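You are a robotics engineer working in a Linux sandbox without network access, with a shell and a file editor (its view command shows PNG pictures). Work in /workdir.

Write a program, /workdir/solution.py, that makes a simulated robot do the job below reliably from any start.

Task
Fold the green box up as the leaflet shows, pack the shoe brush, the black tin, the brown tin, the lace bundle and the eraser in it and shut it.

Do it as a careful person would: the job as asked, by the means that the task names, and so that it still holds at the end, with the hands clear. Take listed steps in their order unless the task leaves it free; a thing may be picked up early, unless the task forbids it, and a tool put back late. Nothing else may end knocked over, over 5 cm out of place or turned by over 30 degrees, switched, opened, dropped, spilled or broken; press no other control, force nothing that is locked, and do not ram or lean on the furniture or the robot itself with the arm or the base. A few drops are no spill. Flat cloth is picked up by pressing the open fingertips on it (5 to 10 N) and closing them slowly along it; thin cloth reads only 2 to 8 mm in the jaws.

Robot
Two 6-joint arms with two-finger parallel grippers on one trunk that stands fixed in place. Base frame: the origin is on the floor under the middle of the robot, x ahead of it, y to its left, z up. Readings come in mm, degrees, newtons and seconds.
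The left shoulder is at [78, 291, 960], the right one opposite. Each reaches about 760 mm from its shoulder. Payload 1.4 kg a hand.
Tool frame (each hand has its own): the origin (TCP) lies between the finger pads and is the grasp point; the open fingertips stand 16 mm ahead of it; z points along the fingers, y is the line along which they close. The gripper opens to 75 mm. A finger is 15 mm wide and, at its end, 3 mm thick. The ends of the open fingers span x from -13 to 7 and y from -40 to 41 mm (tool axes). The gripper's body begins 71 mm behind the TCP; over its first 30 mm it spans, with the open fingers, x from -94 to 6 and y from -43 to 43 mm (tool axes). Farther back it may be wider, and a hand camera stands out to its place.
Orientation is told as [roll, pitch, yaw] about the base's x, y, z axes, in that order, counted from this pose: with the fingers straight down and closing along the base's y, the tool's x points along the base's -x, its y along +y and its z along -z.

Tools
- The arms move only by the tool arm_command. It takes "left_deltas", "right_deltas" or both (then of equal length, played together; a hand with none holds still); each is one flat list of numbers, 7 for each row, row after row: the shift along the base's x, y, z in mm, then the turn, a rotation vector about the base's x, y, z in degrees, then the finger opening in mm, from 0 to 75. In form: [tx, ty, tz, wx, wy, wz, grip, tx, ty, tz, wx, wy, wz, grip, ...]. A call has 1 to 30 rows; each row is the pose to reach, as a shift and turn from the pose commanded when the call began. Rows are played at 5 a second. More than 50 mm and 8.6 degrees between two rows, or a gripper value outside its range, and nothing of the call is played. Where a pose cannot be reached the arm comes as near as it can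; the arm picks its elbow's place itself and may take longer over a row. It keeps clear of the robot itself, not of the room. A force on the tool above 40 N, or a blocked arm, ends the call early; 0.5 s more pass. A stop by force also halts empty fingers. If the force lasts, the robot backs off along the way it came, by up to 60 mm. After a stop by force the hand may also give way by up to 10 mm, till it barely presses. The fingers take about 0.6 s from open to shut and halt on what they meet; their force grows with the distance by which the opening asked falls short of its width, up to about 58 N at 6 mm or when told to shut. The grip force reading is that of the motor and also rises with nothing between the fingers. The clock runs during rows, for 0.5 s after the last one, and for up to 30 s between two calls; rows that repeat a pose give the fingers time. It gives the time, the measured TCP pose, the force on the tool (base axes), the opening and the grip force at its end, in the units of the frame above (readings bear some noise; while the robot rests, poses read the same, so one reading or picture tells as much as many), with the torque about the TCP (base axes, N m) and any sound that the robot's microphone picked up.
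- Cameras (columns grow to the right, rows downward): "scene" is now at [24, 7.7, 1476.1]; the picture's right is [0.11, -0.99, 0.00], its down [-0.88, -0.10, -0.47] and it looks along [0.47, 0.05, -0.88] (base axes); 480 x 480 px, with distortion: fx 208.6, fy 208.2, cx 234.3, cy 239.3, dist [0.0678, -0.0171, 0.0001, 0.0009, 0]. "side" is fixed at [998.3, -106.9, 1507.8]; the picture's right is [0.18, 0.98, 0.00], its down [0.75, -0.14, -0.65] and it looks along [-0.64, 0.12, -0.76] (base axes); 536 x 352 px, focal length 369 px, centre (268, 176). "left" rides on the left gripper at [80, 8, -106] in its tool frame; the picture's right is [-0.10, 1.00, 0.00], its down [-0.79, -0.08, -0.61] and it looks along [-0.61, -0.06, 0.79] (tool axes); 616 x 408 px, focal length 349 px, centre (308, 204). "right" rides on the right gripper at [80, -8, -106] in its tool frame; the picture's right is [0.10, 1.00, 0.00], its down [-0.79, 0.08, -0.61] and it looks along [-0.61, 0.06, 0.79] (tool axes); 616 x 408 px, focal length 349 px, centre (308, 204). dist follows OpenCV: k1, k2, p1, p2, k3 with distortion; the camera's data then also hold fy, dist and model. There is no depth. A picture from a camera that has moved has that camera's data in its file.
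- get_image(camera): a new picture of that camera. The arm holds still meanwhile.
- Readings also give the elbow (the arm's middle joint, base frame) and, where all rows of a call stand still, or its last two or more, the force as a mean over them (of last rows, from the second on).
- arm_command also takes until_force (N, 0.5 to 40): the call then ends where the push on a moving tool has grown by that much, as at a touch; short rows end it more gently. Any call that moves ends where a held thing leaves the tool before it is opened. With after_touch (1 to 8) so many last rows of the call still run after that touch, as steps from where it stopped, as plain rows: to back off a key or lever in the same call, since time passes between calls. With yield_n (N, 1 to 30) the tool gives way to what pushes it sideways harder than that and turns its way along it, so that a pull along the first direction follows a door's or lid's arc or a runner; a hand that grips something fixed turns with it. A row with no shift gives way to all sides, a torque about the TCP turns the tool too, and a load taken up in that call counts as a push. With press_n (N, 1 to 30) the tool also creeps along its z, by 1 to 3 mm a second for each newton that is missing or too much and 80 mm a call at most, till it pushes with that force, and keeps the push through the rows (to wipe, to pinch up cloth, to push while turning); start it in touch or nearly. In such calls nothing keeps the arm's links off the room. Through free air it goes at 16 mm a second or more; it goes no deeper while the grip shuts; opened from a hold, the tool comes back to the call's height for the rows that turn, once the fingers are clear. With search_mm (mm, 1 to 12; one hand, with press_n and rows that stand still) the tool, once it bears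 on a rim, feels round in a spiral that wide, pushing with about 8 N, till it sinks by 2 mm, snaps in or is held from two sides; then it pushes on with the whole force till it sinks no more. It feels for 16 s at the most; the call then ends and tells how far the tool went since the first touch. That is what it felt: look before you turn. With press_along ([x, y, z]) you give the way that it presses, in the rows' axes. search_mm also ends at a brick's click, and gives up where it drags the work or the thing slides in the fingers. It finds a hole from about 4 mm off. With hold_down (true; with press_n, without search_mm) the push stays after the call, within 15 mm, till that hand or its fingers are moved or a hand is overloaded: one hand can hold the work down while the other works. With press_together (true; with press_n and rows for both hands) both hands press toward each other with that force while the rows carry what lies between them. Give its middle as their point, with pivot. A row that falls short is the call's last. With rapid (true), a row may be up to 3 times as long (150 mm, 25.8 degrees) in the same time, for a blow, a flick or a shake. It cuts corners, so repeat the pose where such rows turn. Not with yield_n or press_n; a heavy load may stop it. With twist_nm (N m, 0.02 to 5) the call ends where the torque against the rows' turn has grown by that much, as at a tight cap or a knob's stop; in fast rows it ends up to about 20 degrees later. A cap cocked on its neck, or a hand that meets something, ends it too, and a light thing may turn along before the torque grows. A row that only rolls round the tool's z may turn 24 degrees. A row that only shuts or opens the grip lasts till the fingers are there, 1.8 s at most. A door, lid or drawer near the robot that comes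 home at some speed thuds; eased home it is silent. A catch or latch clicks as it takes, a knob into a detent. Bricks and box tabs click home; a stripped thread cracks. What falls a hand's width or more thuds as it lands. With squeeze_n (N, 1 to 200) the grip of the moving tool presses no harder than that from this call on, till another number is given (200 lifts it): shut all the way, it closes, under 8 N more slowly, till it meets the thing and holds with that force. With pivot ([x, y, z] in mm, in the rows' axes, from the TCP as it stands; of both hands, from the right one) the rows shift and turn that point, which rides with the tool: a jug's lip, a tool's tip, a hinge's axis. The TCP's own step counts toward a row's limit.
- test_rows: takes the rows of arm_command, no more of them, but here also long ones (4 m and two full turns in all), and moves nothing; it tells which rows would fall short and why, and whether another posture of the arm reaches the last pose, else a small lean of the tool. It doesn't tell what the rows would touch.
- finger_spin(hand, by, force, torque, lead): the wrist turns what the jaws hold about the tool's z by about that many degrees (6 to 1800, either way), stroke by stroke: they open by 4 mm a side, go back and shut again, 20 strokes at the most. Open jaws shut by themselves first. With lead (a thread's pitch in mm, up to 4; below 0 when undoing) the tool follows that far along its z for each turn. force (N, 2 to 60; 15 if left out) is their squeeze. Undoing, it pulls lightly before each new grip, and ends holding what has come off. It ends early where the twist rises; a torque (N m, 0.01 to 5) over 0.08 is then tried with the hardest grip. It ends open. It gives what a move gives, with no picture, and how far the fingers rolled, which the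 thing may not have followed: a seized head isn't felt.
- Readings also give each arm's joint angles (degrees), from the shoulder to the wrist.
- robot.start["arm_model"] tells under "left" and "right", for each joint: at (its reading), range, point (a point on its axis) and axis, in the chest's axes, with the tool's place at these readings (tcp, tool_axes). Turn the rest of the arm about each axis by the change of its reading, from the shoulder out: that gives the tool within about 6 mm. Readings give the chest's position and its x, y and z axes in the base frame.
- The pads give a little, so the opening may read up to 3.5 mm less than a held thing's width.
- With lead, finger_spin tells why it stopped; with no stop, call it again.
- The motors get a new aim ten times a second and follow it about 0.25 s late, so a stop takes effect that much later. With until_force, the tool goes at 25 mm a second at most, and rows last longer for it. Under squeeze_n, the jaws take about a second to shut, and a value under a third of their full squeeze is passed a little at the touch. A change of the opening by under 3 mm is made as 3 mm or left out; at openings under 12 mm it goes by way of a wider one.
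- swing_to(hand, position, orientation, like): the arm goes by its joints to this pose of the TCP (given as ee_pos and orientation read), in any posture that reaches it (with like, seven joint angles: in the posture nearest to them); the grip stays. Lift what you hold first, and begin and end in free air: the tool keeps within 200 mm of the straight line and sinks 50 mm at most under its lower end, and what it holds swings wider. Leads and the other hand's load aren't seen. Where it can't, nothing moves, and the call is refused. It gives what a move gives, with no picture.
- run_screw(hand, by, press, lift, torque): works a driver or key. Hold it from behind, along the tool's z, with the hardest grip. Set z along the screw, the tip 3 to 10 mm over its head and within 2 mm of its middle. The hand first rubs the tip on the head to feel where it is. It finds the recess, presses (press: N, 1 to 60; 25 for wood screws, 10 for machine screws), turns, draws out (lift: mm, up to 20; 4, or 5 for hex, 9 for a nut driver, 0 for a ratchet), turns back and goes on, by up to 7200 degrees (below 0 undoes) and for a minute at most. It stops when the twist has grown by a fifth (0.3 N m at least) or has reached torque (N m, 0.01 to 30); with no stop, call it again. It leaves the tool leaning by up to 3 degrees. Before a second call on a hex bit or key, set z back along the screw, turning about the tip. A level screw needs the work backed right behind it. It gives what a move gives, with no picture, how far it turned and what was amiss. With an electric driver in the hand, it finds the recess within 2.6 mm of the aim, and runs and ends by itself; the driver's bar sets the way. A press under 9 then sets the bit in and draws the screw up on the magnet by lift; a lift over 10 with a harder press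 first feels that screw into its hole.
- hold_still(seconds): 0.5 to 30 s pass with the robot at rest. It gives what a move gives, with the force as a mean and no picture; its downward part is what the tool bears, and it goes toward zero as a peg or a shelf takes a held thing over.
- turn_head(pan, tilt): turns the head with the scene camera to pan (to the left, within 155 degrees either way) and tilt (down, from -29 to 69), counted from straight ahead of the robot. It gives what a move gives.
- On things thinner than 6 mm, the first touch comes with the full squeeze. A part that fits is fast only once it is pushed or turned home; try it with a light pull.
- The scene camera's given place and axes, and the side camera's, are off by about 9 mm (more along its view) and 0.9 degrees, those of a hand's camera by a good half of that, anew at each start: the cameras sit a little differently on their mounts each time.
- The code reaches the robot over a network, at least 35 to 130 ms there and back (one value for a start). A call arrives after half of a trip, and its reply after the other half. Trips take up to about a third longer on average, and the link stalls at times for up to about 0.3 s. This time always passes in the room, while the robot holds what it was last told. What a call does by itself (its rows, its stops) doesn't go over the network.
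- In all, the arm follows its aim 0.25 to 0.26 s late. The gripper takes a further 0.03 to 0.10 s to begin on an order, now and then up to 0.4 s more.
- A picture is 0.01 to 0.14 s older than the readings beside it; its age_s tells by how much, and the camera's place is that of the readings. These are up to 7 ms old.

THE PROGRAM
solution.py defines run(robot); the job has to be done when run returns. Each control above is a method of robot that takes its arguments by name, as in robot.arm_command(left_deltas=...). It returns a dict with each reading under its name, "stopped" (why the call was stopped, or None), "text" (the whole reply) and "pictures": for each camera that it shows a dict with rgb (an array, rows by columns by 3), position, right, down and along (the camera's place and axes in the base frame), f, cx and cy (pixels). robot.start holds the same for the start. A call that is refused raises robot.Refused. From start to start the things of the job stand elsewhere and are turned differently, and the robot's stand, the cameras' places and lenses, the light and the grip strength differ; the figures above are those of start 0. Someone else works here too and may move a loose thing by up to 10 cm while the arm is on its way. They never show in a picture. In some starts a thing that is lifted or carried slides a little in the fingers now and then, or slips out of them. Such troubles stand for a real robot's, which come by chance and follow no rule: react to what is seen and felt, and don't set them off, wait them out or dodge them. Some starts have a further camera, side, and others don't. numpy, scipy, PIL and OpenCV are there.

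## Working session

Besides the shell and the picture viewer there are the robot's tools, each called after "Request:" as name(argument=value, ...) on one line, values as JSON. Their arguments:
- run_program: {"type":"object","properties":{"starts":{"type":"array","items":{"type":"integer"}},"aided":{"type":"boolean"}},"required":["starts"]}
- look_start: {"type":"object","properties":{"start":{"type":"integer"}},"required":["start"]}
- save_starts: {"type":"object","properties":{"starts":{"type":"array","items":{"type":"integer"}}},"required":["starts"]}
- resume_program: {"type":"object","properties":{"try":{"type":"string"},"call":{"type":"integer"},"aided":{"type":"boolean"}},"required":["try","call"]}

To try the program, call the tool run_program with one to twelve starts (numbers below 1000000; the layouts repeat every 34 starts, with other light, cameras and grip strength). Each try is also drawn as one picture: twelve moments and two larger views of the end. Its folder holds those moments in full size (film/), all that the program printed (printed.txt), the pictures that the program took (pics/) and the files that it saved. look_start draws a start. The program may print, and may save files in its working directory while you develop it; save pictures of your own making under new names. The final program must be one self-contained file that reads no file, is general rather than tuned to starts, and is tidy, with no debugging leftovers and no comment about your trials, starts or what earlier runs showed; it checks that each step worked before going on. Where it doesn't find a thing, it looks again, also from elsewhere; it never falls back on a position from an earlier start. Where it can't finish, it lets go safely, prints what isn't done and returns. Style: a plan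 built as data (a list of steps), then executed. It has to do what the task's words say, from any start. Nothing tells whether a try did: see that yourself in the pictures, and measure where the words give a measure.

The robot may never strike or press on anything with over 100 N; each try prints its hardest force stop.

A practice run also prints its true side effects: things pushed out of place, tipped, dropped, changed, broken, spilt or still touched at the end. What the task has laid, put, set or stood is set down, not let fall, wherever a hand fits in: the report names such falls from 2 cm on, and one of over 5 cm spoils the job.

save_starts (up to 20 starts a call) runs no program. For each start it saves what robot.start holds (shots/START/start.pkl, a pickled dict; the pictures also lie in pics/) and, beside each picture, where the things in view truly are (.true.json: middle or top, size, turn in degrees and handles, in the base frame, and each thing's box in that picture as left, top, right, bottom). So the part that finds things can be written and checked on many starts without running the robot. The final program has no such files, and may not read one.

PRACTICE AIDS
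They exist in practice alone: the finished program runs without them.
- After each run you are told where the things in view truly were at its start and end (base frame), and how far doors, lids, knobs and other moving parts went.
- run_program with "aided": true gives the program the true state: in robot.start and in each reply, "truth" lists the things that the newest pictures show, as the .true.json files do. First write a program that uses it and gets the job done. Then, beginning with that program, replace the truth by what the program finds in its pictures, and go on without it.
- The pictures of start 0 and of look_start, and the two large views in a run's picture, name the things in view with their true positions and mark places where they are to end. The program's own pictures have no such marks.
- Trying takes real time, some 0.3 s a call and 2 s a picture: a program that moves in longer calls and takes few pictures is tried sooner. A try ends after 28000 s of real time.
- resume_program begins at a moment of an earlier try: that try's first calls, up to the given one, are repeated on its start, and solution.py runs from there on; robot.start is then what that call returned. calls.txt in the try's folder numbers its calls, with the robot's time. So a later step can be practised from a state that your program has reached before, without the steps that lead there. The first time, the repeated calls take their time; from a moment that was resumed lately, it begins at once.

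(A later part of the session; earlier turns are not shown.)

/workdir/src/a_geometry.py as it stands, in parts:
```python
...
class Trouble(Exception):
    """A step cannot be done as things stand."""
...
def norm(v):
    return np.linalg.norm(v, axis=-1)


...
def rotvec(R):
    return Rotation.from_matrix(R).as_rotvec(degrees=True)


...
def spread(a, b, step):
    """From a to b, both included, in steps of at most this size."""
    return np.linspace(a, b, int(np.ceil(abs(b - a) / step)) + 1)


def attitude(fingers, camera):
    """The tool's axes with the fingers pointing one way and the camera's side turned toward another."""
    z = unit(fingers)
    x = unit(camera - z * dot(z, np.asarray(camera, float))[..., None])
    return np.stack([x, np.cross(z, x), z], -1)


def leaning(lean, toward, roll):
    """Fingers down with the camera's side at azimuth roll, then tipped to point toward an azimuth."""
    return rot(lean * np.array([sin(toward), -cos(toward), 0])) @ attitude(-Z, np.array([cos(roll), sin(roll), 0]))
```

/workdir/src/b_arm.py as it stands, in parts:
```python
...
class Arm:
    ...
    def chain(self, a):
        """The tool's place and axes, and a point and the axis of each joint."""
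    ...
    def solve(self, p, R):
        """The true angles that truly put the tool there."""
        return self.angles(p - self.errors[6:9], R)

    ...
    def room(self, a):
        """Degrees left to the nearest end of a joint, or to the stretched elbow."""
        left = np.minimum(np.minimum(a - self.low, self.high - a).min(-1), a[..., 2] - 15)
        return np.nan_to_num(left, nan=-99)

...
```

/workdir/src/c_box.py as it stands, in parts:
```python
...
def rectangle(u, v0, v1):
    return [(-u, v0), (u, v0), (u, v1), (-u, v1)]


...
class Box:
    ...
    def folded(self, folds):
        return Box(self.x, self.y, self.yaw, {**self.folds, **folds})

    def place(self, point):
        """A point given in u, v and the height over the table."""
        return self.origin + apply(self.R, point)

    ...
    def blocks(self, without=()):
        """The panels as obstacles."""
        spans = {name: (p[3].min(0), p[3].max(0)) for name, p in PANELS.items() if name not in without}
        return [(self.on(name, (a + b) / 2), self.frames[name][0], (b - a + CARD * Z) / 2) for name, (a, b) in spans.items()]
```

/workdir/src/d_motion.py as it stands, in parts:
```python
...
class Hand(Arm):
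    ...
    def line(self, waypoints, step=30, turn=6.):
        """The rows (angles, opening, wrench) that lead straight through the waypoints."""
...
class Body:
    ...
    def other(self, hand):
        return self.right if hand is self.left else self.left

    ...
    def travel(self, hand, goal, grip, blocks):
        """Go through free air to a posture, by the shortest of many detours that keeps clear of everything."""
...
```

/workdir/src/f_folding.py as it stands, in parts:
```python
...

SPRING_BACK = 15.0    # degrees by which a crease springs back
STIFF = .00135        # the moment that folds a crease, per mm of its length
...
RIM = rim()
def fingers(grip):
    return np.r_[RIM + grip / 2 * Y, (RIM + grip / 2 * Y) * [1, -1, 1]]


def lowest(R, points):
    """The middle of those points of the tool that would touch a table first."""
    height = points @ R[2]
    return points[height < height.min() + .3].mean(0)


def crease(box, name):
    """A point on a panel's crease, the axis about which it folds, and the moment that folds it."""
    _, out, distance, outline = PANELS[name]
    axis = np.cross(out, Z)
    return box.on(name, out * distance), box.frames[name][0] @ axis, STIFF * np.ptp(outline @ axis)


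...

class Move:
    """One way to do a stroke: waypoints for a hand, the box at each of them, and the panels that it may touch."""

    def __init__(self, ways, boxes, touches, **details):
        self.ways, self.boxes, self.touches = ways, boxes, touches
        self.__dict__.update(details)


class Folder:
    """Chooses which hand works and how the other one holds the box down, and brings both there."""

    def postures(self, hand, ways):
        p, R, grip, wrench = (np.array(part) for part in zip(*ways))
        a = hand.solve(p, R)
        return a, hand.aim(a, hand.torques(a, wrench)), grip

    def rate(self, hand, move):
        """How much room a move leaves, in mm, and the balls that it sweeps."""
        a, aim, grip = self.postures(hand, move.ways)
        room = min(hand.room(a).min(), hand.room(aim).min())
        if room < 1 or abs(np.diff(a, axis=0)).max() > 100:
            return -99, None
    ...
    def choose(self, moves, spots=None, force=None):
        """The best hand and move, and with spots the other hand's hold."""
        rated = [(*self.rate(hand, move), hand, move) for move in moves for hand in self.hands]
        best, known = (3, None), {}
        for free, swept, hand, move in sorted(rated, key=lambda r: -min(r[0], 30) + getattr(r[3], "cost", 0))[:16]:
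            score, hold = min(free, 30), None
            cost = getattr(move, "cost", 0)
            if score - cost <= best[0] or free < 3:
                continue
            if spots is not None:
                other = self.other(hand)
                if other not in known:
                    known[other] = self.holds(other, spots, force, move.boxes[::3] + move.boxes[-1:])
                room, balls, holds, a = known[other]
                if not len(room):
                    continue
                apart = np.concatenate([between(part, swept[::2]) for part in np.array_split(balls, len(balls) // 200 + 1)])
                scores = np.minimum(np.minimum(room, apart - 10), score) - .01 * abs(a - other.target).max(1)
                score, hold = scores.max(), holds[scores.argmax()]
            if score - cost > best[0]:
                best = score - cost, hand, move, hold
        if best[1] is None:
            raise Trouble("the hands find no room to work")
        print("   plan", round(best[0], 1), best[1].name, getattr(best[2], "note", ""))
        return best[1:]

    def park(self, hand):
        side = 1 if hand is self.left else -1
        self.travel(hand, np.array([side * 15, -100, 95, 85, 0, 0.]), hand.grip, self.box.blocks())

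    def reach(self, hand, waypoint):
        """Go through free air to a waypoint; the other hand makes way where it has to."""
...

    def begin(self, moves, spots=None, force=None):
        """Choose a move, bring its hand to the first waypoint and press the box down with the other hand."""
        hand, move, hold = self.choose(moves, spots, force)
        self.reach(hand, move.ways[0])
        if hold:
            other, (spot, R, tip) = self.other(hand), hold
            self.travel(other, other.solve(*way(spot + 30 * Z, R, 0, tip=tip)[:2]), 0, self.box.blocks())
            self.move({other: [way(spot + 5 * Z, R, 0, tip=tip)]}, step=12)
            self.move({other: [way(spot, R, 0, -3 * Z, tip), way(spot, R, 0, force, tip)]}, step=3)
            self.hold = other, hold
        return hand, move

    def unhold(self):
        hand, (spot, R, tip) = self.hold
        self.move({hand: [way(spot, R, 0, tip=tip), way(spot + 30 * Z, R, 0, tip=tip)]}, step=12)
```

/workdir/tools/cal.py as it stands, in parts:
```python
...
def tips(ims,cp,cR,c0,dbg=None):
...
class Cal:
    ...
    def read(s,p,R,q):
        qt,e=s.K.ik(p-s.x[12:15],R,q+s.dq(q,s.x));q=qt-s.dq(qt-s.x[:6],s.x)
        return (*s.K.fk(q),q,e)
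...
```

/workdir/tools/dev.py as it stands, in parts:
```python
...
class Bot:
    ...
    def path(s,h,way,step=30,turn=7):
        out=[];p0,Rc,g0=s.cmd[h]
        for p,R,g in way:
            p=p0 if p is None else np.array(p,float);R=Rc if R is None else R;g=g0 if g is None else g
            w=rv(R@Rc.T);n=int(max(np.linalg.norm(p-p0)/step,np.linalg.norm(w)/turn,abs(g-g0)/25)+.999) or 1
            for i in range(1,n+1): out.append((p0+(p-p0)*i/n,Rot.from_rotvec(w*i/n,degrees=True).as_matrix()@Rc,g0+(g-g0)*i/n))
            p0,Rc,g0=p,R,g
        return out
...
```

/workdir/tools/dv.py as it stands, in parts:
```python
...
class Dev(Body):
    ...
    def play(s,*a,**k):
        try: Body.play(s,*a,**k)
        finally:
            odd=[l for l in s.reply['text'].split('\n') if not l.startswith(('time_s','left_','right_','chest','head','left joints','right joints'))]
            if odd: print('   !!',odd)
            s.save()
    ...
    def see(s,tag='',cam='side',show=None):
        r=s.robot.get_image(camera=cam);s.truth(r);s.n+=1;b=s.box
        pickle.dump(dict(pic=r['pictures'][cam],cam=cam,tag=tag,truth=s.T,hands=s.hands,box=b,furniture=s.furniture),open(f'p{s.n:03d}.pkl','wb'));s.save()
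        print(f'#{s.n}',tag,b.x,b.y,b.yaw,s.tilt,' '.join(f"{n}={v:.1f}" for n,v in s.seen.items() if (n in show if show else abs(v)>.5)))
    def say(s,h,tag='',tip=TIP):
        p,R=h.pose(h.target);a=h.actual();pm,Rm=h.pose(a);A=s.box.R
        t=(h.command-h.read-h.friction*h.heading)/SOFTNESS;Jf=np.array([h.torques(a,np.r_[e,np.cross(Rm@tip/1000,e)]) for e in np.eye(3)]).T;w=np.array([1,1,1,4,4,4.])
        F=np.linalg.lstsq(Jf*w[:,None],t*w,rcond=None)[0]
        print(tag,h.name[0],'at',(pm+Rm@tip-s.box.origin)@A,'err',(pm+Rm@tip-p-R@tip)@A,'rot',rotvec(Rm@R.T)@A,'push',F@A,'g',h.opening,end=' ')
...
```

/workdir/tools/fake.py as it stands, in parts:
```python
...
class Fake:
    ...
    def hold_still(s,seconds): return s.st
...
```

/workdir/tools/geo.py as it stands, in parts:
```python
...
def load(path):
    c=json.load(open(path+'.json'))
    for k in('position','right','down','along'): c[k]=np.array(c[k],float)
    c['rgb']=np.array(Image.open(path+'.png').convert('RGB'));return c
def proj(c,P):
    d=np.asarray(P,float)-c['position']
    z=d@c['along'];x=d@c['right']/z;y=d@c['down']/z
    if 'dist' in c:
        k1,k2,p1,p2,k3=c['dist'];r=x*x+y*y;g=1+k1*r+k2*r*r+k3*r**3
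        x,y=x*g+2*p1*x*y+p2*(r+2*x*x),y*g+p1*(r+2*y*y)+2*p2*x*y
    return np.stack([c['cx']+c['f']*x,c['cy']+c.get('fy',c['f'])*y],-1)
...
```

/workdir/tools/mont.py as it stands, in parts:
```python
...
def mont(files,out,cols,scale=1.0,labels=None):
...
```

```bash
cd /workdir; cat tools/geo.py tools/mont.py; cat > tools/top.py <<'E'
import sys,json;sys.path.insert(0,'/workdir/tools')
from geo import *
from mont import *
import cv2
L=[];T=[]
for s in map(int,sys.argv[2:]):
    c=load(f'/workdir/shots/{s}/pics/000_'+sys.argv[1])
    xs=np.arange(950,-150,-3.);ys=np.arange(750,-550,-3.)
    G=np.stack([*np.meshgrid(xs,ys,indexing='ij'),np.full((len(xs),len(ys)),741.)],-1)
    q=proj(c,G).astype(np.float32);im=cv2.remap(c['rgb'],q[...,0],q[...,1],cv2.INTER_LINEAR)
    P=lambda x,y:(int((750-y)/3),int((950-x)/3))
    cv2.rectangle(im,P(165,440),P(-80,-440),(255,0,0),1)
    for y in(300,-300): cv2.circle(im,P(60,y),550//3,(0,255,255),1)
    L.append(Image.fromarray(im));T.append(str(s))
mont(L,'/workdir/v/a.png',4,1,T)
E
python3 tools/top.py side 0 1 2 3 4 5 6 7 8 9 10 11 12 13 14 15
```

```text
import numpy as np, cv2
def ray(c,u,v):
    x=(u-c['cx'])/c['f']; y=(v-c['cy'])/c.get('fy',c['f'])
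    if 'dist' in c:
        K=np.array([[c['f'],0,c['cx']],[0,c['fy'],c['cy']],[0,0,1.]])
        x,y=cv2.undistortPoints(np.array([[[u,v]]],float),K,np.array(c['dist'],float)).ravel()
    return np.array(c['along'])+x*np.array(c['right'])+y*np.array(c['down'])
def onz(c,u,v,z):
    r=ray(c,u,v);p=np.array(c['position']);return p+r*(z-p[2])/r[2]
import json
from PIL import Image
def load(path):
    c=json.load(open(path+'.json'))
    for k in('position','right','down','along'): c[k]=np.array(c[k],float)
    c['rgb']=np.array(Image.open(path+'.png').convert('RGB'));return c
def proj(c,P):
    d=np.asarray(P,float)-c['position']
    z=d@c['along'];x=d@c['right']/z;y=d@c['down']/z
    if 'dist' in c:
        k1,k2,p1,p2,k3=c['dist'];r=x*x+y*y;g=1+k1*r+k2*r*r+k3*r**3
        x,y=x*g+2*p1*x*y+p2*(r+2*x*x),y*g+p1*(r+2*y*y)+2*p2*x*y
    return np.stack([c['cx']+c['f']*x,c['cy']+c.get('fy',c['f'])*y],-1)
def rect(c,ctr,yaw,ur,vr,s=2,z=743):
    a=np.radians(yaw);U,V=np.meshgrid(np.arange(ur[0],ur[1],1/s),np.arange(vr[1],vr[0],-1/s))
    P=np.stack([ctr[0]+U*np.cos(a)-V*np.sin(a),ctr[1]+U*np.sin(a)+V*np.cos(a),0*U+z],-1)
    q=proj(c,P).astype(np.float32)
    return cv2.remap(c['rgb'],q[...,0],q[...,1],cv2.INTER_CUBIC)
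def grid(im,ur,vr,s,step=50):
    im=im.copy()
    for u in range(-400,400,step):
        for v in range(-400,500,step):
            x,y=int((u-ur[0])*s),int((vr[1]-v)*s)
            cv2.drawMarker(im,(x,y),(255,0,0),cv2.MARKER_CROSS,6)
            if u%100==0 and v%100==0: cv2.putText(im,f'{u},{v}',(x+3,y-3),0,0.35,(255,255,0))
    return im
import sys
from PIL import Image, ImageDraw
def mont(files,out,cols,scale=1.0,labels=None):
    ims=[Image.open(f).convert('RGB') if isinstance(f,str) else f for f in files]
    ims=[i.resize((int(i.width*scale),int(i.height*scale)),Image.LANCZOS) for i in ims]
    w=max(i.width for i in ims);h=max(i.height for i in ims)
    rows=(len(ims)+cols-1)//cols
    M=Image.new('RGB',(w*cols,h*rows))
    for k,i in enumerate(ims):
        M.paste(i,((k%cols)*w,(k//cols)*h))
        l=labels[k] if labels else (files[k][-40:] if isinstance(files[k],str) else str(k))
        ImageDraw.Draw(M).text(((k%cols)*w+3,(k//cols)*h+3),l,fill=(255,255,0))
    M.save(out)
if __name__=='__main__':
    mont(sys.argv[4:],sys.argv[1],int(sys.argv[2]),float(sys.argv[3]))
```

View /workdir/v/a.png

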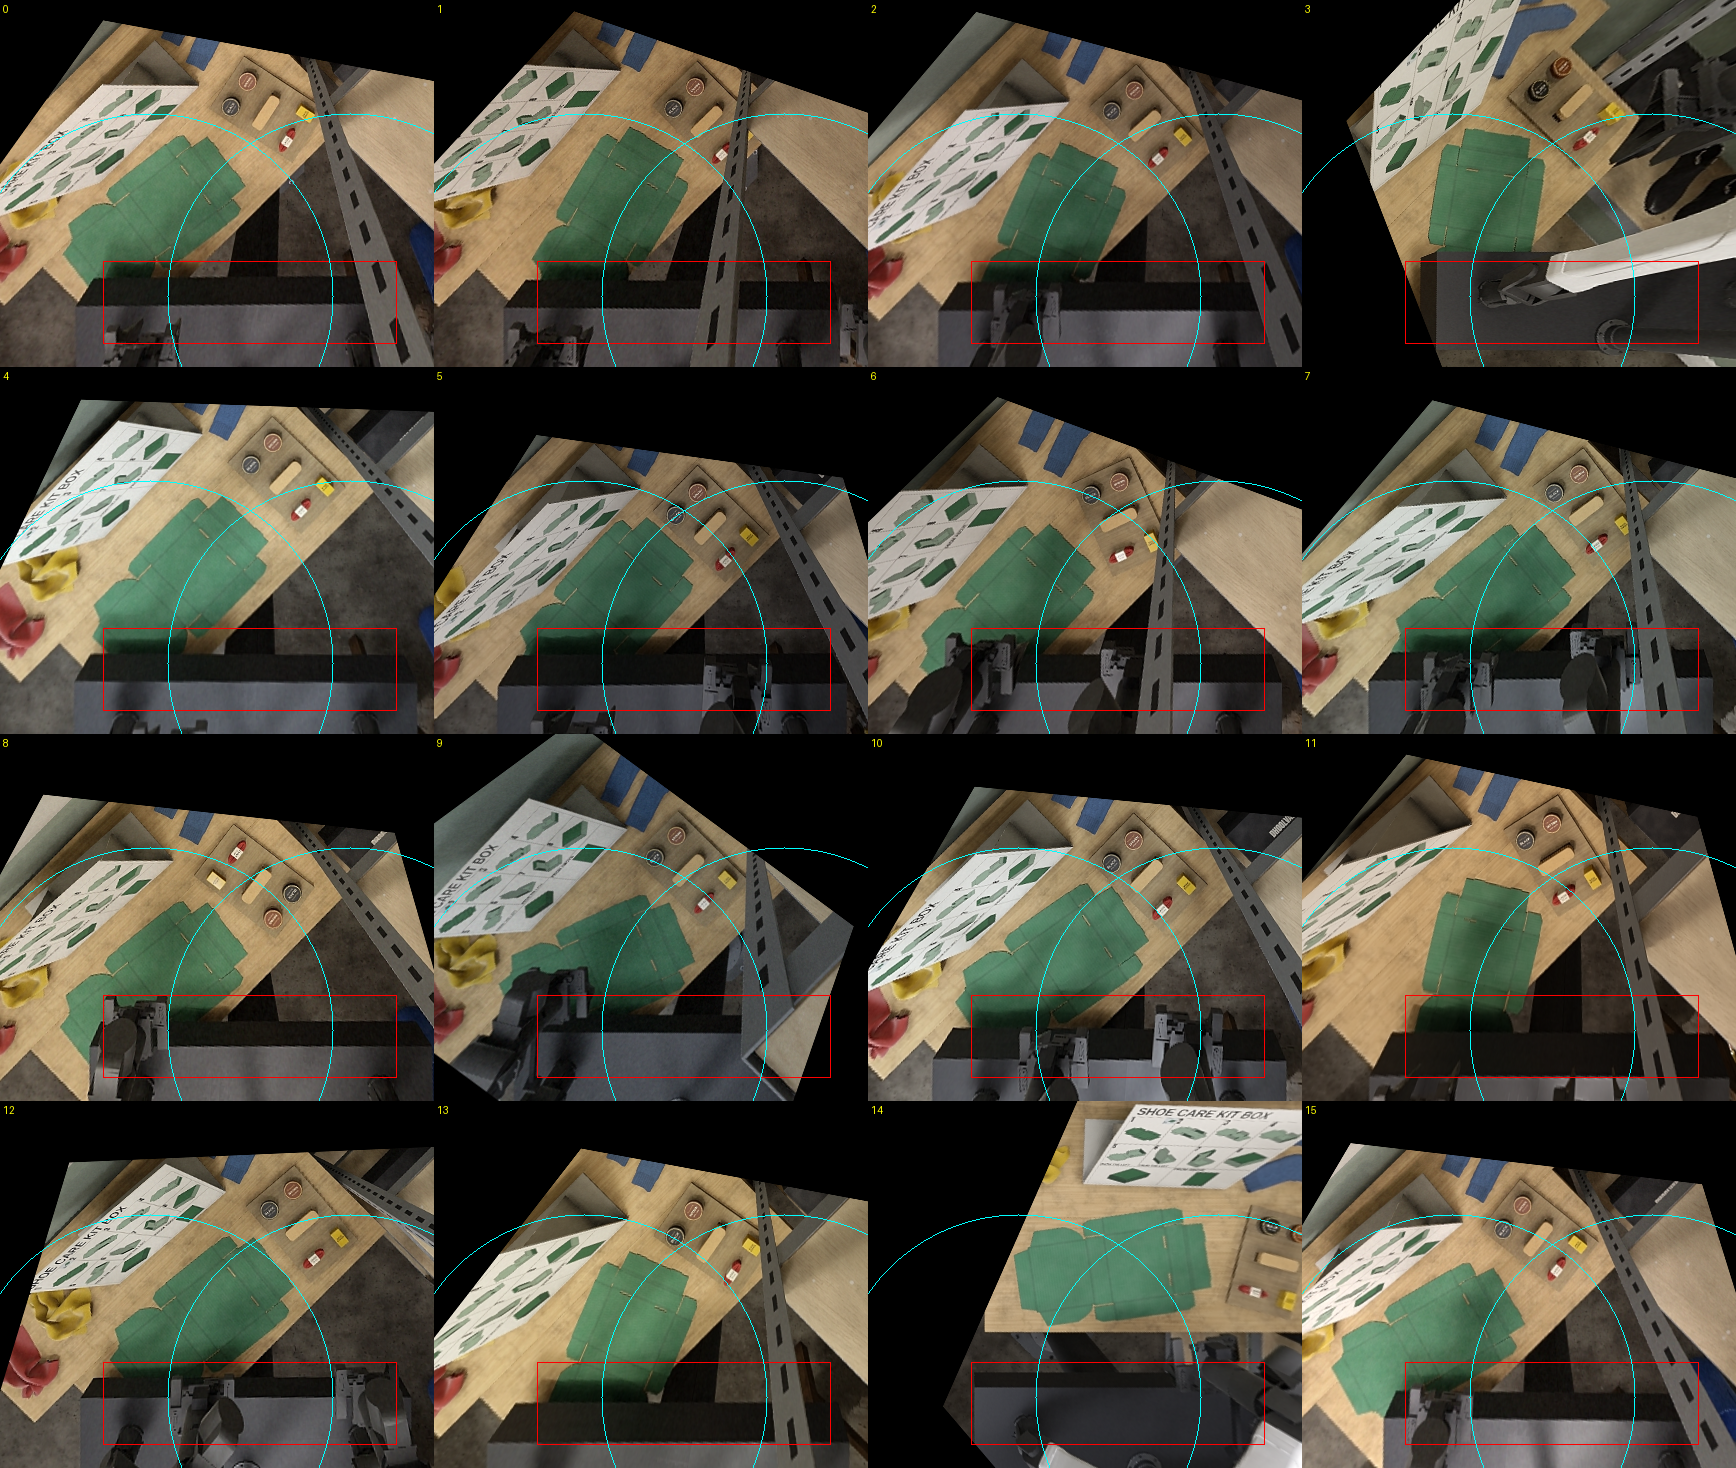

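```bash
cd /workdir; python3 - <<'E'
s=open('src/f_folding.py').read()
a=s.index('SPRING_BACK');b=s.index('def rim')
s=s[:a]+s[b:]
a=s.index('def crease');b=s.index('class Move')
s=s[:a]+'''def resistance(box, name, angle):
    """The moment with which a crease, at rest as in this box, resists being bent to an angle."""
    _, out, _, outline = PANELS[name]
    rest = max(box.folds[name], 0)
    before = rest / .55 + 9
    yielding = np.interp(max(angle, before), [0, 20, 50, 65, 100, 130], [0, 1.7, 1.8, 1.6, 1.15, .95]) / 1000
    return np.ptp(outline @ np.cross(out, Z)) * yielding * np.clip((angle - rest) / (before - rest), 0, 1)


def crease(box, name):
    """A point on a panel's crease and the axis about which it folds."""
    _, out, distance, _ = PANELS[name]
    return box.on(name, out * distance), box.frames[name][0] @ np.cross(out, Z)


def folding_force(box, name, point, moment):
    """The least force at a point that has this moment about a crease."""
    origin, axis = crease(box, name)
    sweep = np.cross(axis, point - origin)
    return 1000 * moment * sweep / dot(sweep, sweep)


def meeting(box, name, p, R, points, heading):
    """The fingertip comes toward p along a heading: where it first touches the panel, and with which of its points."""
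    axes, origin = box.frames[name]
    outline = PANELS[name][3]
    start = p + (points - points[points[:, 2] > 15.9].mean(0)) @ R.T
    sides = np.array([outline.min(0) - CARD / 2 * Z, outline.max(0) + CARD / 2 * Z])
    crossings = (sides[:, None] - (start - origin) @ axes) / (heading @ axes + 1e-9)
    enter, leave = crossings.min(0).max(1), crossings.max(0).min(1)
    enter[enter > leave] = np.inf
    if enter.min() == np.inf:
        raise Trouble(f"the fingers would miss the {name}")
    first = enter < enter.min() + .4
    return start[first].mean(0) + enter.min() * heading, points[first].mean(0)


'''+s[b:]
a=s.index('class Move');b=s.index('class Folder')
s=s[:a]+'''class Move:
    """One way to do a stroke: waypoints for a hand in named parts, the box at each, and the panels it may touch."""

    def __init__(self, touches, cost=0., note=""):
        self.touches, self.cost, self.note = touches, cost, note
        self.ways, self.boxes, self.parts, self.tips = [], [], {}, {}

    def add(self, part, box, p, R, grip, force=(0, 0, 0), tip=TIP, moment=(0, 0, 0)):
        self.ways.append(way(p, R, grip, force, tip, moment))
        self.boxes.append(box)
        self.parts.setdefault(part, []).append(self.ways[-1])
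        self.tips[part] = tip


'''+s[b:]
s=s.replace('getattr(r[3], "cost", 0)','r[3].cost').replace('''            cost = getattr(move, "cost", 0)
''','''            cost = move.cost
''').replace('getattr(best[2], "note", "")','best[2].note')
open('src/f_folding.py','w').write(s)
E
cat > src/g_strokes.py <<'E'
# ---------------------------------------------------------------- the strokes


def family(box, name):
    """A panel, its parent and the panels that hang on it."""
    return [name, PANELS[name][0]] + [n for n, p in PANELS.items() if p[0] == name]


def lifting(box, name, along, flip, slant, top):
    """A finger's pad pushes the edge of a flat panel, lifts it by friction, gets under it and folds it over."""
    _, out, distance, outline = PANELS[name]
    spot = out * (outline @ out).max() + np.cross(Z, out) * along - CARD / 2 * Z
    outward, grip = box.R @ out, 50
    R = rot(slant * outward) @ attitude(-Z * cos(8) - outward * sin(8), flip * np.cross(Z, outward))
    side = np.sign(dot(R[:, 1], outward))
    pad = (RIM + grip / 2 * Y) * [1, side, 1]
    tip = lowest(R, pad) * [1, 0, 1] + side * grip / 2 * Y
    move, edge = Move(family(box, name), abs(slant) * .2 + abs(along) * .02, (along, flip, slant)), box.on(name, spot)
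    for shift, force in ((9 * outward + 35 * Z, 0 * Z), (9 * outward + 8 * Z, 0 * Z), (7 * outward, -3 * Z), (0 * Z, -10 * outward - 3 * Z)):
        move.add("meet", box, edge + shift, R, grip, force, tip)
    for part, angle, share in (("lift", 0, 0), ("lift", 8, .55), ("lift", 16, 1), ("lift", 26, 1.2), ("lift", 36, 1.3),
                               ("ease", 26, .6), ("ease", 16, 0)):
        bent = box.folded({name: angle})
        edge = bent.on(name, spot)
        force = folding_force(bent, name, edge, share * resistance(box, name, 20)) - 10 * bent.frames[name][0] @ out
        move.add(part, bent, edge, R, grip, force, tip)
    move.add("ease", bent, edge, R, grip, tip=tip)
    move.add("ease", bent, edge + 10 * outward, R, grip, tip=tip)
    move.add("under", bent, edge + 10 * outward - 12 * Z, R, grip, tip=tip)
    for angle in np.r_[15, 22, spread(30, top, 10)]:
        bent = box.folded({name: angle})
        edge, normal = bent.on(name, spot), bent.frames[name][0] @ Z
        if angle < 90:
            p, tip = meeting(bent, name, edge - Z * min(12, edge[2] - TABLE - 2), R, pad, -outward)
        else:
            p, tip = meeting(bent, name, bent.on(name, spot - 12 * out), R, pad, normal)
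        force = folding_force(bent, name, p, resistance(box.folded({name: 12}), name, angle))
        move.add("fold", bent, p, R, grip, force - np.interp(angle, [30, 70], [5, 0]) * bent.frames[name][0] @ out, tip)
    for angle in spread(top - 15, 60, 15):
        bent = box.folded({name: angle})
        move.add("leave", bent, bent.on(name, spot - 12 * out), R, grip, tip=tip)
    move.add("leave", bent, bent.on(name, spot) + 10 * outward + 30 * Z, R, grip, tip=tip)
    return move
E
cat > solution.py <<'E'
import sys;sys.path.insert(0,'/workdir/tools')
from dv import *
class D(Dev,Folder): pass
def run(robot):
    B=D(robot,12);B.see()
    for name,s,waits in(('right',1,(30,)),('left',-1,(5,10,15,30,30))):
        moves=[lifting(B.box,name,v,f,sl,130) for v in(-50,0,50) for f in(1,-1) for sl in(0,20,-20,35,-35)]
        h,m=B.begin(moves,B.box.place([(-s*u,v,3) for u in(0,30) for v in(-40,40)]),-20*Z+3*s*B.box.R@X)
        for part,step in(('meet',8),('lift',4),('ease',6),('under',8),('fold',6)):
            B.move({h:m.parts[part]},step=step);B.say(h,part,m.tips[part]);B.see('',h.name,[name])
        for w in waits:
            robot.hold_still(seconds=w);B.see('waited %d'%w,'side',[name])
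            B.move({h:m.parts['leave'][:-1]},step=10);B.see('free','side')
            if w!=waits[-1] or name=='left': B.move({h:[(*x[:3],x[3]*0) for x in m.parts['fold'][-6:-1]]+m.parts['fold'][-1:]},step=10)
        B.move({h:m.parts['leave']},step=10);B.unhold();B.see('end')
E
python3 tools/fake.py 12 | tail -40 | cut -c1-150 | grep -v '^#'
```

```text
   plan 23.4 right (50, -1, -20)
   !! ['']
   !! ['']
   !! ['']
   !! ['']
   !! ['']
meet r at [-75.1 -63.6  18.5] err [ 79.3 -13.6  18.5] rot [ -2.7 -15.3  -2.7] push [-0.6 -0.7  1.7] g 50.0 #10  339.0 81.0 39.0 (0, 741.0) left=0.0
   !! ['']
lift r at [-46.1 -61.1  73.6] err [ 99.  -11.1  42.3] rot [ -1.2 -20.6  -2.9] push [ 0.7  0.8 -1.5] g 50.0 #11  339.0 81.0 39.0 (0, 741.0) left=0.0
   !! ['']
ease r at [-163.   -51.8   15.2] err [-0.2 -1.8  0.5] rot [-0.3 -0.5  0. ] push [ 0.1  1.  -0.9] g 50.0 #12  339.0 81.0 39.0 (0, 741.0) left=0.0
   !! ['']
under r at [-166.7  -51.5   -1.3] err [-3.9 -1.5 -4. ] rot [-0.3  0.5  0. ] push [-0.2 -0.7  2.4] g 50.0 #13  339.0 81.0 39.0 (0, 741.0) left=0.0
   !! ['']
fold r at [-56.1 -61.8  30.4] err [20.7 -5.9 -2.7] rot [-1.9 -3.6 -0.9] push [-0.1 -0.3  1. ] g 50.0 #14  339.0 81.0 39.0 (0, 741.0) left=0.0
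   !! ['']
   !! ['']
   !! ['']
   !! ['']
   !! ['']
   !! ['']
   !! ['']
   !! ['']
   !! ['']
   !! ['']
   !! ['']
   !! ['']
rows 362 cpu 4.052303314208984
```

Request:
run_program(starts=[12], aided=true)

```text
start 12: the program ran to its end; ended at 227 s after 65 calls; force stops 0; side effects: none; picture: runs/023_start12/film.png
truly, at the start (base frame, mm): green box middle [339.0, 81.0, 741.0], turned 39.0 degrees; shoe brush middle [586.0, -159.0, 760.0], turned -49.0 degrees; green box inside top [338.0, 82.0, 743.0], turned 39.0 degrees; black tin middle [628.0, -63.0, 759.0], turned -49.0 degrees; brown tin middle [687.0, -131.0, 759.0], turned -49.0 degrees; lace bundle middle [484.0, -194.0, 758.0], turned -49.0 degrees; eraser middle [548.0, -268.0, 759.0], turned -49.0 degrees; green box left side middle [239.0, 0.0, 741.0], turned to 0.0 degrees (shut 90.0, open 0.0); green box back wall middle [264.0, 173.0, 741.0], turned to -0.0 degrees (shut 90.0, open 0.0); green box left back ear middle [165.0, 92.0, 741.0], turned to 0.0 degrees (shut 90.0, open 0.0); green box left front ear middle [313.0, -91.0, 741.0], turned to -0.0 degrees (shut 90.0, open 0.0); green box front wall middle [413.0, -11.0, 741.0], turned to -0.0 degrees (shut 90.0, open 0.0); green box right side middle [438.0, 161.0, 741.0], turned to 0.0 degrees (shut 90.0, open 0.0); green box right back ear middle [364.0, 253.0, 741.0], turned to 0.0 degrees (shut 90.0, open 0.0); green box lid middle [193.0, 261.0, 741.0], turned to 0.0 degrees (shut 90.0, open 0.0); green box wall top middle [432.0, -34.0, 741.0], turned to -0.0 degrees (shut 90.0, open 0.0)
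truly, at the end (base frame, mm): green box middle [344.0, 82.0, 741.0], turned 41.0 degrees; shoe brush middle [586.0, -159.0, 760.0], turned -49.0 degrees; green box inside top [343.0, 84.0, 743.0], turned 41.0 degrees; black tin middle [628.0, -63.0, 759.0], turned -49.0 degrees; brown tin middle [687.0, -131.0, 759.0], turned -49.0 degrees; lace bundle middle [484.0, -194.0, 758.0], turned -49.0 degrees; eraser middle [548.0, -268.0, 759.0], turned -49.0 degrees; green box right side middle [424.0, 153.0, 768.0], turned to 78.9 degrees (shut 90.0, open 0.0); green box back wall middle [266.0, 171.0, 742.0], turned to 0.1 degrees (shut 90.0, open 0.0); green box left side middle [248.0, -2.0, 742.0], turned to 0.0 degrees (shut 90.0, open 0.0); green box right back ear middle [346.0, 241.0, 768.0], turned to -0.0 degrees (shut 90.0, open 0.0); green box left front ear middle [326.0, -90.0, 742.0], turned to -0.0 degrees (shut 90.0, open 0.0); green box front wall middle [422.0, -6.0, 742.0], turned to 0.2 degrees (shut 90.0, open 0.0); green box right front ear middle [502.0, 65.0, 768.0], turned to -0.0 degrees (shut 90.0, open 0.0); green box left back ear middle [170.0, 86.0, 742.0], turned to 0.2 degrees (shut 90.0, open 0.0); green box wall top middle [442.0, -29.0, 742.0], turned to 0.0 degrees (shut 90.0, open 0.0)
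truly, parts that move: green box left side turns from 90 (shut) to 0 (open) degrees: 0 at the start, 0 to 0.2 on the way, 0 at the end; green box back wall turns from 90 (shut) to 0 (open) degrees: -0 at the start, -0 to 0.1 on the way, 0.1 at the end; green box left back ear turns from 90 (shut) to 0 (open) degrees: 0 at the start, 0 to 0.2 on the way, 0.2 at the end; green box left front ear turns from 90 (shut) to 0 (open) degrees: -0 at the start, -0 to -0 on the way, -0 at the end; green box front wall turns from 90 (shut) to 0 (open) degrees: -0 at the start, -0 to 0.3 on the way, 0.2 at the end; green box right side turns from 90 (shut) to 0 (open) degrees: 0 at the start, 0 to 133.5 on the way, 78.9 at the end; green box right back ear turns from 90 (shut) to 0 (open) degrees: 0 at the start, -0.1 to 0 on the way, -0 at the end; green box lid turns from 90 (shut) to 0 (open) degrees: 0 at the start, -0.1 to 0 on the way, -0.1 at the end
#1  339.0 81.0 39.0 (0, 741.0) 
   plan 26.8 left (-50, 1, 0)
meet l at [152.3 -50.5  -0.3] err [-2.1 -0.5 -0.3] rot [-0.4  1.1  0.4] push [-9.5  0.3 -3.1] g 50.8 #2  339.0 81.0 39.0 (0, 741.0) right=0.0
lift l at [ 66.6 -37.2  34.9] err [-78.6  12.8   3.5] rot [ 4.5 13.2 -0. ] push [-0.2  0.4 -0.8] g 49.9 #3  338.0 81.0 39.0 (0, 741.0) right=10.2
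ease l at [162.4 -51.2  15.4] err [-1.1 -0.5  0.8] rot [-0.3  0.7 -0.1] push [ 0.4  0.2 -0.3] g 49.9 #4  339.0 81.0 39.0 (0, 741.0) right=8.3
under l at [161.2 -48.8   1.3] err [-1.5  1.2 -1.4] rot [-0.2  0.7 -0.1] push [0.2 0.2 0.6] g 49.9 #5  339.0 81.0 39.0 (0, 741.0) right=8.3
fold l at [ 71.7 -47.7  35.7] err [-4.1  2.3  1.3] rot [0.4 0.8 0.1] push [-2.5 -0.1 -3.2] g 50.2 #6  339.0 81.0 39.0 (0, 741.0) right=131.6
#7 waited 30 339.0 81.0 39.0 (0, 741.0) right=133.5
#8 free 339.0 81.0 39.0 (0, 741.0) right=79.3
#9 end 339.0 81.0 39.0 (0, 741.0) right=79.3
   plan 23.0 right (50, -1, -20)
meet r at [-147.3  -52.9    2.2] err [ 7.1 -2.9  2.1] rot [-0.4 -0.9 -0.6] push [ 9.8  1.1 -4.2] g 50.2 #10  344.0 83.0 41.0 (0, 741.0) left=0.2
lift r at [-55.3 -56.8  70.8] err [ 96.7 -13.7  39.4] rot [ -1.5 -20.1  -2.9] push [ 0.1 -0.  -0.4] g 49.6 #11  345.0 83.0 41.0 (0, 741.0) left=0.0
ease r at [-170.2  -43.5   14.2] err [ 0.  -1.7 -0.4] rot [-0.4 -0.  -0.1] push [ 0.1  0.6 -0.2] g 49.6 #12  345.0 83.0 41.0 (0, 741.0) left=0.0
under r at [-173.   -43.7    2.4] err [-2.8 -1.8 -0.2] rot [-0.3  0.1 -0.2] push [ 0.4  0.9 -0.7] g 49.6 #13  345.0 83.0 41.0 (0, 741.0) left=0.0
fold r at [-64.3 -58.3  32.1] err [20.3 -7.5 -1.1] rot [-1.9 -3.9 -1.1] push [0.1 0.1 0.1] g 49.6 #14  345.0 83.0 41.0 (0, 741.0) left=0.0
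#15 waited 5 345.0 83.0 41.0 (0, 741.0) left=0.0
#16 free 345.0 83.0 41.0 (0, 741.0) right=79.0
#17 waited 10 345.0 83.0 41.0 (0, 741.0) left=0.0
#18 free 345.0 83.0 41.0 (0, 741.0) right=79.0
#19 waited 15 345.0 83.0 41.0 (0, 741.0) left=0.0
#20 free 345.0 83.0 41.0 (0, 741.0) right=79.0
#21 waited 30 344.0 83.0 41.0 (0, 741.0) left=0.0
#22 free 344.0 83.0 41.0 (0, 741.0) right=79.0
#23 waited 30 344.0 83.0 41.0 (0, 741.0) left=0.0
#24 free 344.0 83.0 41.0 (0, 741.0) right=78.9
#25 end 344.0 82.0 41.0 (0, 741.0) right=78.9
```

```bash
cd /workdir; python3 - <<'E'
s=open('src/f_folding.py').read()
a=s.index('    def begin(')
s=s[:a]+'''    def begin(self, moves, spots=None, press=0):
        """Choose a move, bring its hand to the first waypoint and press the box down with the other hand."""
        forces = np.array([w[3][:3] for w in moves[0].ways]) * [1, 1, 0]
        hand, move, hold = self.choose(moves, spots, -press * Z - .8 * forces[norm(forces).argmax()])
        self.reach(hand, move.ways[0])
        if hold:
            other, (spot, R, tip) = self.other(hand), hold
            self.travel(other, other.solve(*way(spot + 30 * Z, R, 0, tip=tip)[:2]), 0, self.box.blocks())
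            self.move({other: [way(spot + 5 * Z, R, 0, tip=tip)]}, step=12)
            self.move({other: [way(spot, R, 0, -3 * Z, tip), way(spot, R, 0, -press * Z, tip)]}, step=3)
            self.hold = other, hold, press
        return hand, move

    def work(self, hand, waypoints, step=8, rest=1):
        """Move a hand while the one that holds the box pushes back against it."""
        rows = hand.line(waypoints, step)
        tracks = {hand: rows + rows[-1:] * rest}
        if self.hold:
            other, (spot, R, tip), press = self.hold
            tracks[other] = [(other.target, 0, way(spot, R, 0, -press * Z - wrench[:3] * [.8, .8, 0], tip)[3])
                             for _, _, wrench in tracks[hand]]
        self.play(tracks)

    def unhold(self):
        hand, (spot, R, tip), _ = self.hold
        self.hold = None
        self.move({hand: [way(spot, R, 0, tip=tip), way(spot + 30 * Z, R, 0, tip=tip)]}, step=12)
'''
s=s.replace('''and brings both there."""

''','''and brings both there."""

    hold = None

''')
open('src/f_folding.py','w').write(s)
s=open('src/g_strokes.py').read()
s=s.replace('''    for shift, force in ((9 * outward + 35 * Z, 0 * Z), (9 * outward + 8 * Z, 0 * Z), (7 * outward, -3 * Z), (0 * Z, -10 * outward - 3 * Z)):''','''    for shift, force in ((9 * outward + 35 * Z, 0 * Z), (9 * outward + 8 * Z, 0 * Z), (7 * outward, -3 * Z),
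                         (0 * Z, -4 * outward - 3 * Z), (0 * Z, -14 * outward - 3 * Z)):''')
s=s.replace('''("lift", 26, 1.2), ("lift", 36, 1.3),
                               ("ease", 26, .6), ("ease", 16, 0)):''','''("lift", 24, 1.1), ("lift", 32, 1.1),
                               ("ease", 24, .6), ("ease", 16, 0)):''').replace("- 10 * bent.frames","- 14 * bent.frames")
open('src/g_strokes.py','w').write(s)
E
cat > solution.py <<'E'
import sys;sys.path.insert(0,'/workdir/tools')
from dv import *
class D(Dev,Folder): pass
def run(robot):
    B=D(robot,12);B.see()
    for name,s,sls in(('left',-1,(-20,)),('right',1,(0,20,-20))):
        moves=[lifting(B.box,name,v,f,sl,150) for v in(-40,0,40) for f in(1,-1) for sl in sls]
        h,m=B.begin(moves,B.box.place([(-s*u,v,3) for u in(0,30) for v in(-30,0,30)]),22)
        B.say(B.other(h));print()
        for part,step in(('meet',8),('lift',4),('ease',6),('under',8),('fold',6)):
            for W in([[w] for w in m.parts[part]] if part=='lift' else [m.parts[part]]):
                B.work(h,W,step);B.say(h,part,m.tips[part]);B.see('',h.name,[name])
        robot.hold_still(seconds=8);B.see('waited','side')
        B.work(h,m.parts['leave'],10);B.unhold();B.see('end')
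E
sed -i 's/if odd: print/odd=[l for l in odd if l]\n            if odd: print/' tools/dv.py
python3 tools/fake.py 12 | grep -E 'plan|rows|Err'
```

```text
   plan 19.7 right (40, -1, -20)
   plan 26.6 left (-40, 1, 0)
rows 486 cpu 2.4325788021087646
```

Request:
run_program(starts=[12], aided=true)

```text
start 12: the program crashed; ended at 15 s after 8 calls; force stops 0; side effects: kit box is still touched; kit box left side is still touched; picture: runs/024_start12/film.png
truly, at the start (base frame, mm): green box middle [339.0, 81.0, 741.0], turned 39.0 degrees; shoe brush middle [586.0, -159.0, 760.0], turned -49.0 degrees; green box inside top [338.0, 82.0, 743.0], turned 39.0 degrees; black tin middle [628.0, -63.0, 759.0], turned -49.0 degrees; brown tin middle [687.0, -131.0, 759.0], turned -49.0 degrees; lace bundle middle [484.0, -194.0, 758.0], turned -49.0 degrees; eraser middle [548.0, -268.0, 759.0], turned -49.0 degrees; green box left side middle [239.0, 0.0, 741.0], turned to 0.0 degrees (shut 90.0, open 0.0); green box back wall middle [264.0, 173.0, 741.0], turned to -0.0 degrees (shut 90.0, open 0.0); green box left back ear middle [165.0, 92.0, 741.0], turned to 0.0 degrees (shut 90.0, open 0.0); green box left front ear middle [313.0, -91.0, 741.0], turned to -0.0 degrees (shut 90.0, open 0.0); green box front wall middle [413.0, -11.0, 741.0], turned to -0.0 degrees (shut 90.0, open 0.0); green box right side middle [438.0, 161.0, 741.0], turned to 0.0 degrees (shut 90.0, open 0.0); green box right back ear middle [364.0, 253.0, 741.0], turned to 0.0 degrees (shut 90.0, open 0.0); green box lid middle [193.0, 261.0, 741.0], turned to 0.0 degrees (shut 90.0, open 0.0); green box wall top middle [432.0, -34.0, 741.0], turned to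 -0.0 degrees (shut 90.0, open 0.0)
truly, at the end (base frame, mm): green box middle [339.0, 81.0, 741.0], turned 39.0 degrees; shoe brush middle [586.0, -159.0, 760.0], turned -49.0 degrees; green box inside top [338.0, 82.0, 743.0], turned 39.0 degrees; black tin middle [628.0, -63.0, 759.0], turned -49.0 degrees; brown tin middle [687.0, -131.0, 759.0], turned -49.0 degrees; lace bundle middle [484.0, -194.0, 758.0], turned -49.0 degrees; eraser middle [548.0, -268.0, 759.0], turned -49.0 degrees; green box left side middle [240.0, 0.0, 742.0], turned to 0.0 degrees (shut 90.0, open 0.0); green box left front ear middle [314.0, -91.0, 742.0], turned to -0.0 degrees (shut 90.0, open 0.0); green box back wall middle [264.0, 173.0, 742.0], turned to 0.0 degrees (shut 90.0, open 0.0); green box right side middle [439.0, 162.0, 742.0], turned to 0.0 degrees (shut 90.0, open 0.0); green box right back ear middle [364.0, 253.0, 742.0], turned to 0.0 degrees (shut 90.0, open 0.0); green box front wall middle [414.0, -11.0, 742.0], turned to 0.1 degrees (shut 90.0, open 0.0); green box left back ear middle [166.0, 91.0, 742.0], turned to 0.0 degrees (shut 90.0, open 0.0); green box wall top middle [433.0, -34.0, 742.0], turned to -0.0 degrees (shut 90.0, open 0.0); green box right front ear middle [513.0, 71.0, 742.0], turned to -0.0 degrees (shut 90.0, open 0.0)
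truly, parts that move: green box left side turns from 90 (shut) to 0 (open) degrees: 0 at the start, 0 to 0 on the way, 0 at the end; green box back wall turns from 90 (shut) to 0 (open) degrees: -0 at the start, -0 to 0.1 on the way, 0 at the end; green box left back ear turns from 90 (shut) to 0 (open) degrees: 0 at the start, 0 to 0 on the way, 0 at the end; green box left front ear turns from 90 (shut) to 0 (open) degrees: -0 at the start, -0 to -0 on the way, -0 at the end; green box front wall turns from 90 (shut) to 0 (open) degrees: -0 at the start, -0 to 0.1 on the way, 0.1 at the end; green box right side turns from 90 (shut) to 0 (open) degrees: 0 at the start, 0 to 0 on the way, 0 at the end; green box right back ear turns from 90 (shut) to 0 (open) degrees: 0 at the start, 0 to 0 on the way, 0 at the end; green box lid turns from 90 (shut) to 0 (open) degrees: 0 at the start, 0 to 0 on the way, 0 at the end
#1  339.0 81.0 39.0 (0, 741.0) 
   plan 19.7 right (40, -1, -20)
 l at [25.2 35.   3.8] err [ 0.6  3.1 -2.2] rot [ 0.4 -0.2 -0.4] push [ -0.4  -0.1 -21.1] g 0.0 
meet r at [-154.   -42.4    2.3] err [ 0.4 -2.4  2.3] rot [-0.6  0.3 -0.2] push [14.8  1.7 -5.5] g 51.0 #2  339.0 81.0 39.0 (0, 741.0) left=0.0
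   !! ['stops so far: 1', 'stopped in row 2 (right hand): the arm was blocked (hand on something outside); the commanded pose is now the measured one']
Traceback (most recent call last):
  File "solution.py", line 12, in run
    B.work(h,W,step);B.say(h,part,m.tips[part]);B.see('',h.name,[name])
    ~~~~~~^^^^^^^^^^
  File "/workdir/src/f_folding.py", line 179, in work
    self.play(tracks)
    ~~~~~~~~~^^^^^^^^
  File "/workdir/tools/dv.py", line 27, in play
    try: Body.play(s,*a,**k)
         ~~~~~~~~~^^^^^^^^^^
  File "/workdir/src/d_motion.py", line 120, in play
    raise Trouble(f"a move was cut short: {self.reply['stopped'] or short[0]}")
dv.Trouble: a move was cut short: stopped in row 2 (right hand): the arm was blocked (hand on something outside); the commanded pose is now the measured one
```

```bash
cd /workdir; cat > /tmp/a.py <<'E'
import sys;sys.path.insert(0,'/workdir/tools')
from dv import *
for f in('runs/024_start12/p002.pkl','runs/023_start12/p010.pkl','runs/023_start12/p002.pkl','runs/021_start12/p009.pkl','runs/022_start12/p012.pkl'):
    r=pickle.load(open(f,'rb'))
    for h in r['hands']:
        p,R=h.chain(h.command)[:2];q,S=h.chain(h.read)[:2]
        print(f,h.name,h.command-h.read,'dist',norm(p-q).round(1),'ang',norm(rotvec(R@S.T)).round(1),h.read)
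print(h.low,h.high,h.lengths,h.wrist)
E
python3 /tmp/a.py; tail -5 runs/024_start12/calls.txt | cut -c1-600
```

```text
runs/024_start12/p002.pkl left [-2.1  5.5  3.2 -6.5  0.3 -0.1] dist 51.3 ang 3.1 [-20.6 -37.2  78.1  64.2 -22.3 -17. ]
runs/024_start12/p002.pkl right [ -0.5  -0.7  -4.3 -17.6  -0.9   2.8] dist 107.8 ang 22.0 [ 35.8 -59.1 115.7  25.   18.8  91.2]
runs/023_start12/p010.pkl left [-0.5  4.7  2.8  0.8  1.3 -0.5] dist 52.6 ang 8.5 [-25.5 -61.1 110.7  39.8 -28.6  95.2]
runs/023_start12/p010.pkl right [ -0.1  -0.3  -2.7 -11.6  -1.3   1.8] dist 68.7 ang 14.2 [ 33.9 -58.6 115.   25.1  19.2  89.5]
runs/023_start12/p002.pkl left [-3.1  1.2  2.1  5.1 -8.2 -2.4] dist 62.7 ang 12.0 [-23.9 -29.8  50.9  68.6  -9.5  26.8]
runs/023_start12/p002.pkl right [-0.1  6.8  3.3  4.  -1.   0.3] dist 93.5 ang 14.2 [ 59.7 -50.5  93.4  22.9  12.9 -56.1]
runs/021_start12/p009.pkl left [-3.5  0.   1.7  7.9 -9.  -3.1] dist 69.8 ang 13.6 [-25.2 -33.6  52.1  70.3  -9.1  26. ]
runs/021_start12/p009.pkl right [-0.2  5.8  2.3  2.1 -0.8  0. ] dist 71.4 ang 10.2 [ 59.7 -50.7  93.5  23.   12.7 -56. ]
runs/022_start12/p012.pkl left [-1.1  3.2  2.6 -3.9 -2.  -0.5] dist 37.7 ang 2.8 [-31.5 -38.2  62.2  64.   -7.   19.7]
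runs/022_start12/p012.pkl right [-0.2  5.7  2.3  2.3 -0.7  0.1] dist 71.6 ang 10.4 [ 59.8 -50.7  93.5  22.7  12.6 -56.1]
[-148.  -178.   -11.7  -74.2  -88.  -118. ] [173.   28.  161.3 101.8  88.  118. ] [ 20.  264.  252.3  74. ] [ -44.1   -0.  -166.3]
4 6.9 s arm_command
5 9.6 s arm_command
6 13.0 s arm_command
7 13.1 s get_image
8 14.7 s arm_command
```

```bash
cd /workdir; cat > solution.py <<'E'
import sys;sys.path.insert(0,'/workdir/tools')
from dv import *
class D(Dev,Folder): pass
def info(h):
    p,R=h.chain(h.command)[:2];q,S=h.chain(h.read)[:2]
    return f'{h.command-h.read} dist {norm(p-q):.0f} ang {norm(rotvec(R@S.T)):.1f}'
def run(robot):
    B=D(robot,12);h=B.right;B.park(B.left)
    for spot,R,Fs in(((330,30,743),leaning(35,50,230),[(0,0,-f) for f in range(16,34,2)]),
                     ((300,-40,743),leaning(5,45,135),[(0,0,-20)]+[(f*.707,f*.707,-20-f*.3) for f in range(4,16)]),
                     ((300,-40,743),leaning(5,45,135),[(0,0,-20)]+[(-f*.707,-f*.707,-20-f*.3) for f in range(4,16)])):
        spot=np.array(spot,float);tip=lowest(R,fingers(0))
        if h.room(h.solve(*way(spot,R,0)[:2]))<0: R=R@rot(180*Z);tip=lowest(R,fingers(0))
        B.travel(h,h.solve(*way(spot+30*Z,R,0,tip=tip)[:2]),0,B.box.blocks());B.move({h:[way(spot,R,0,-3*Z,tip)]},step=5);last=''
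        try:
            for F in Fs:
                B.move({h:[way(spot,R,0,F,tip)]},rest=4);last=f'{np.array(F)} '+info(h)+str(B.reply['right_force'])
        except Trouble as e: print('stopped')
        print(last)
        B.move({h:[way(h.at(tip),R,0,tip=tip),way(spot+30*Z,R,0,tip=tip)]})
E
python3 tools/fake.py 12 | tail -4
```

```text
[  0   0 -32] [ 0.  0.  0. -0.  0.  0.] dist 0 ang 0.0[0.3, 0.3, -0.1]
[ 10.6  10.6 -24.5] [ 0.  0. -0.  0. -0. -0.] dist 0 ang 0.0[0.3, 0.3, -0.1]
[-10.6 -10.6 -24.5] [ 0.  0. -0.  0. -0.  0.] dist 0 ang 0.0[0.3, 0.3, -0.1]
rows 316 cpu 0.30915141105651855
```

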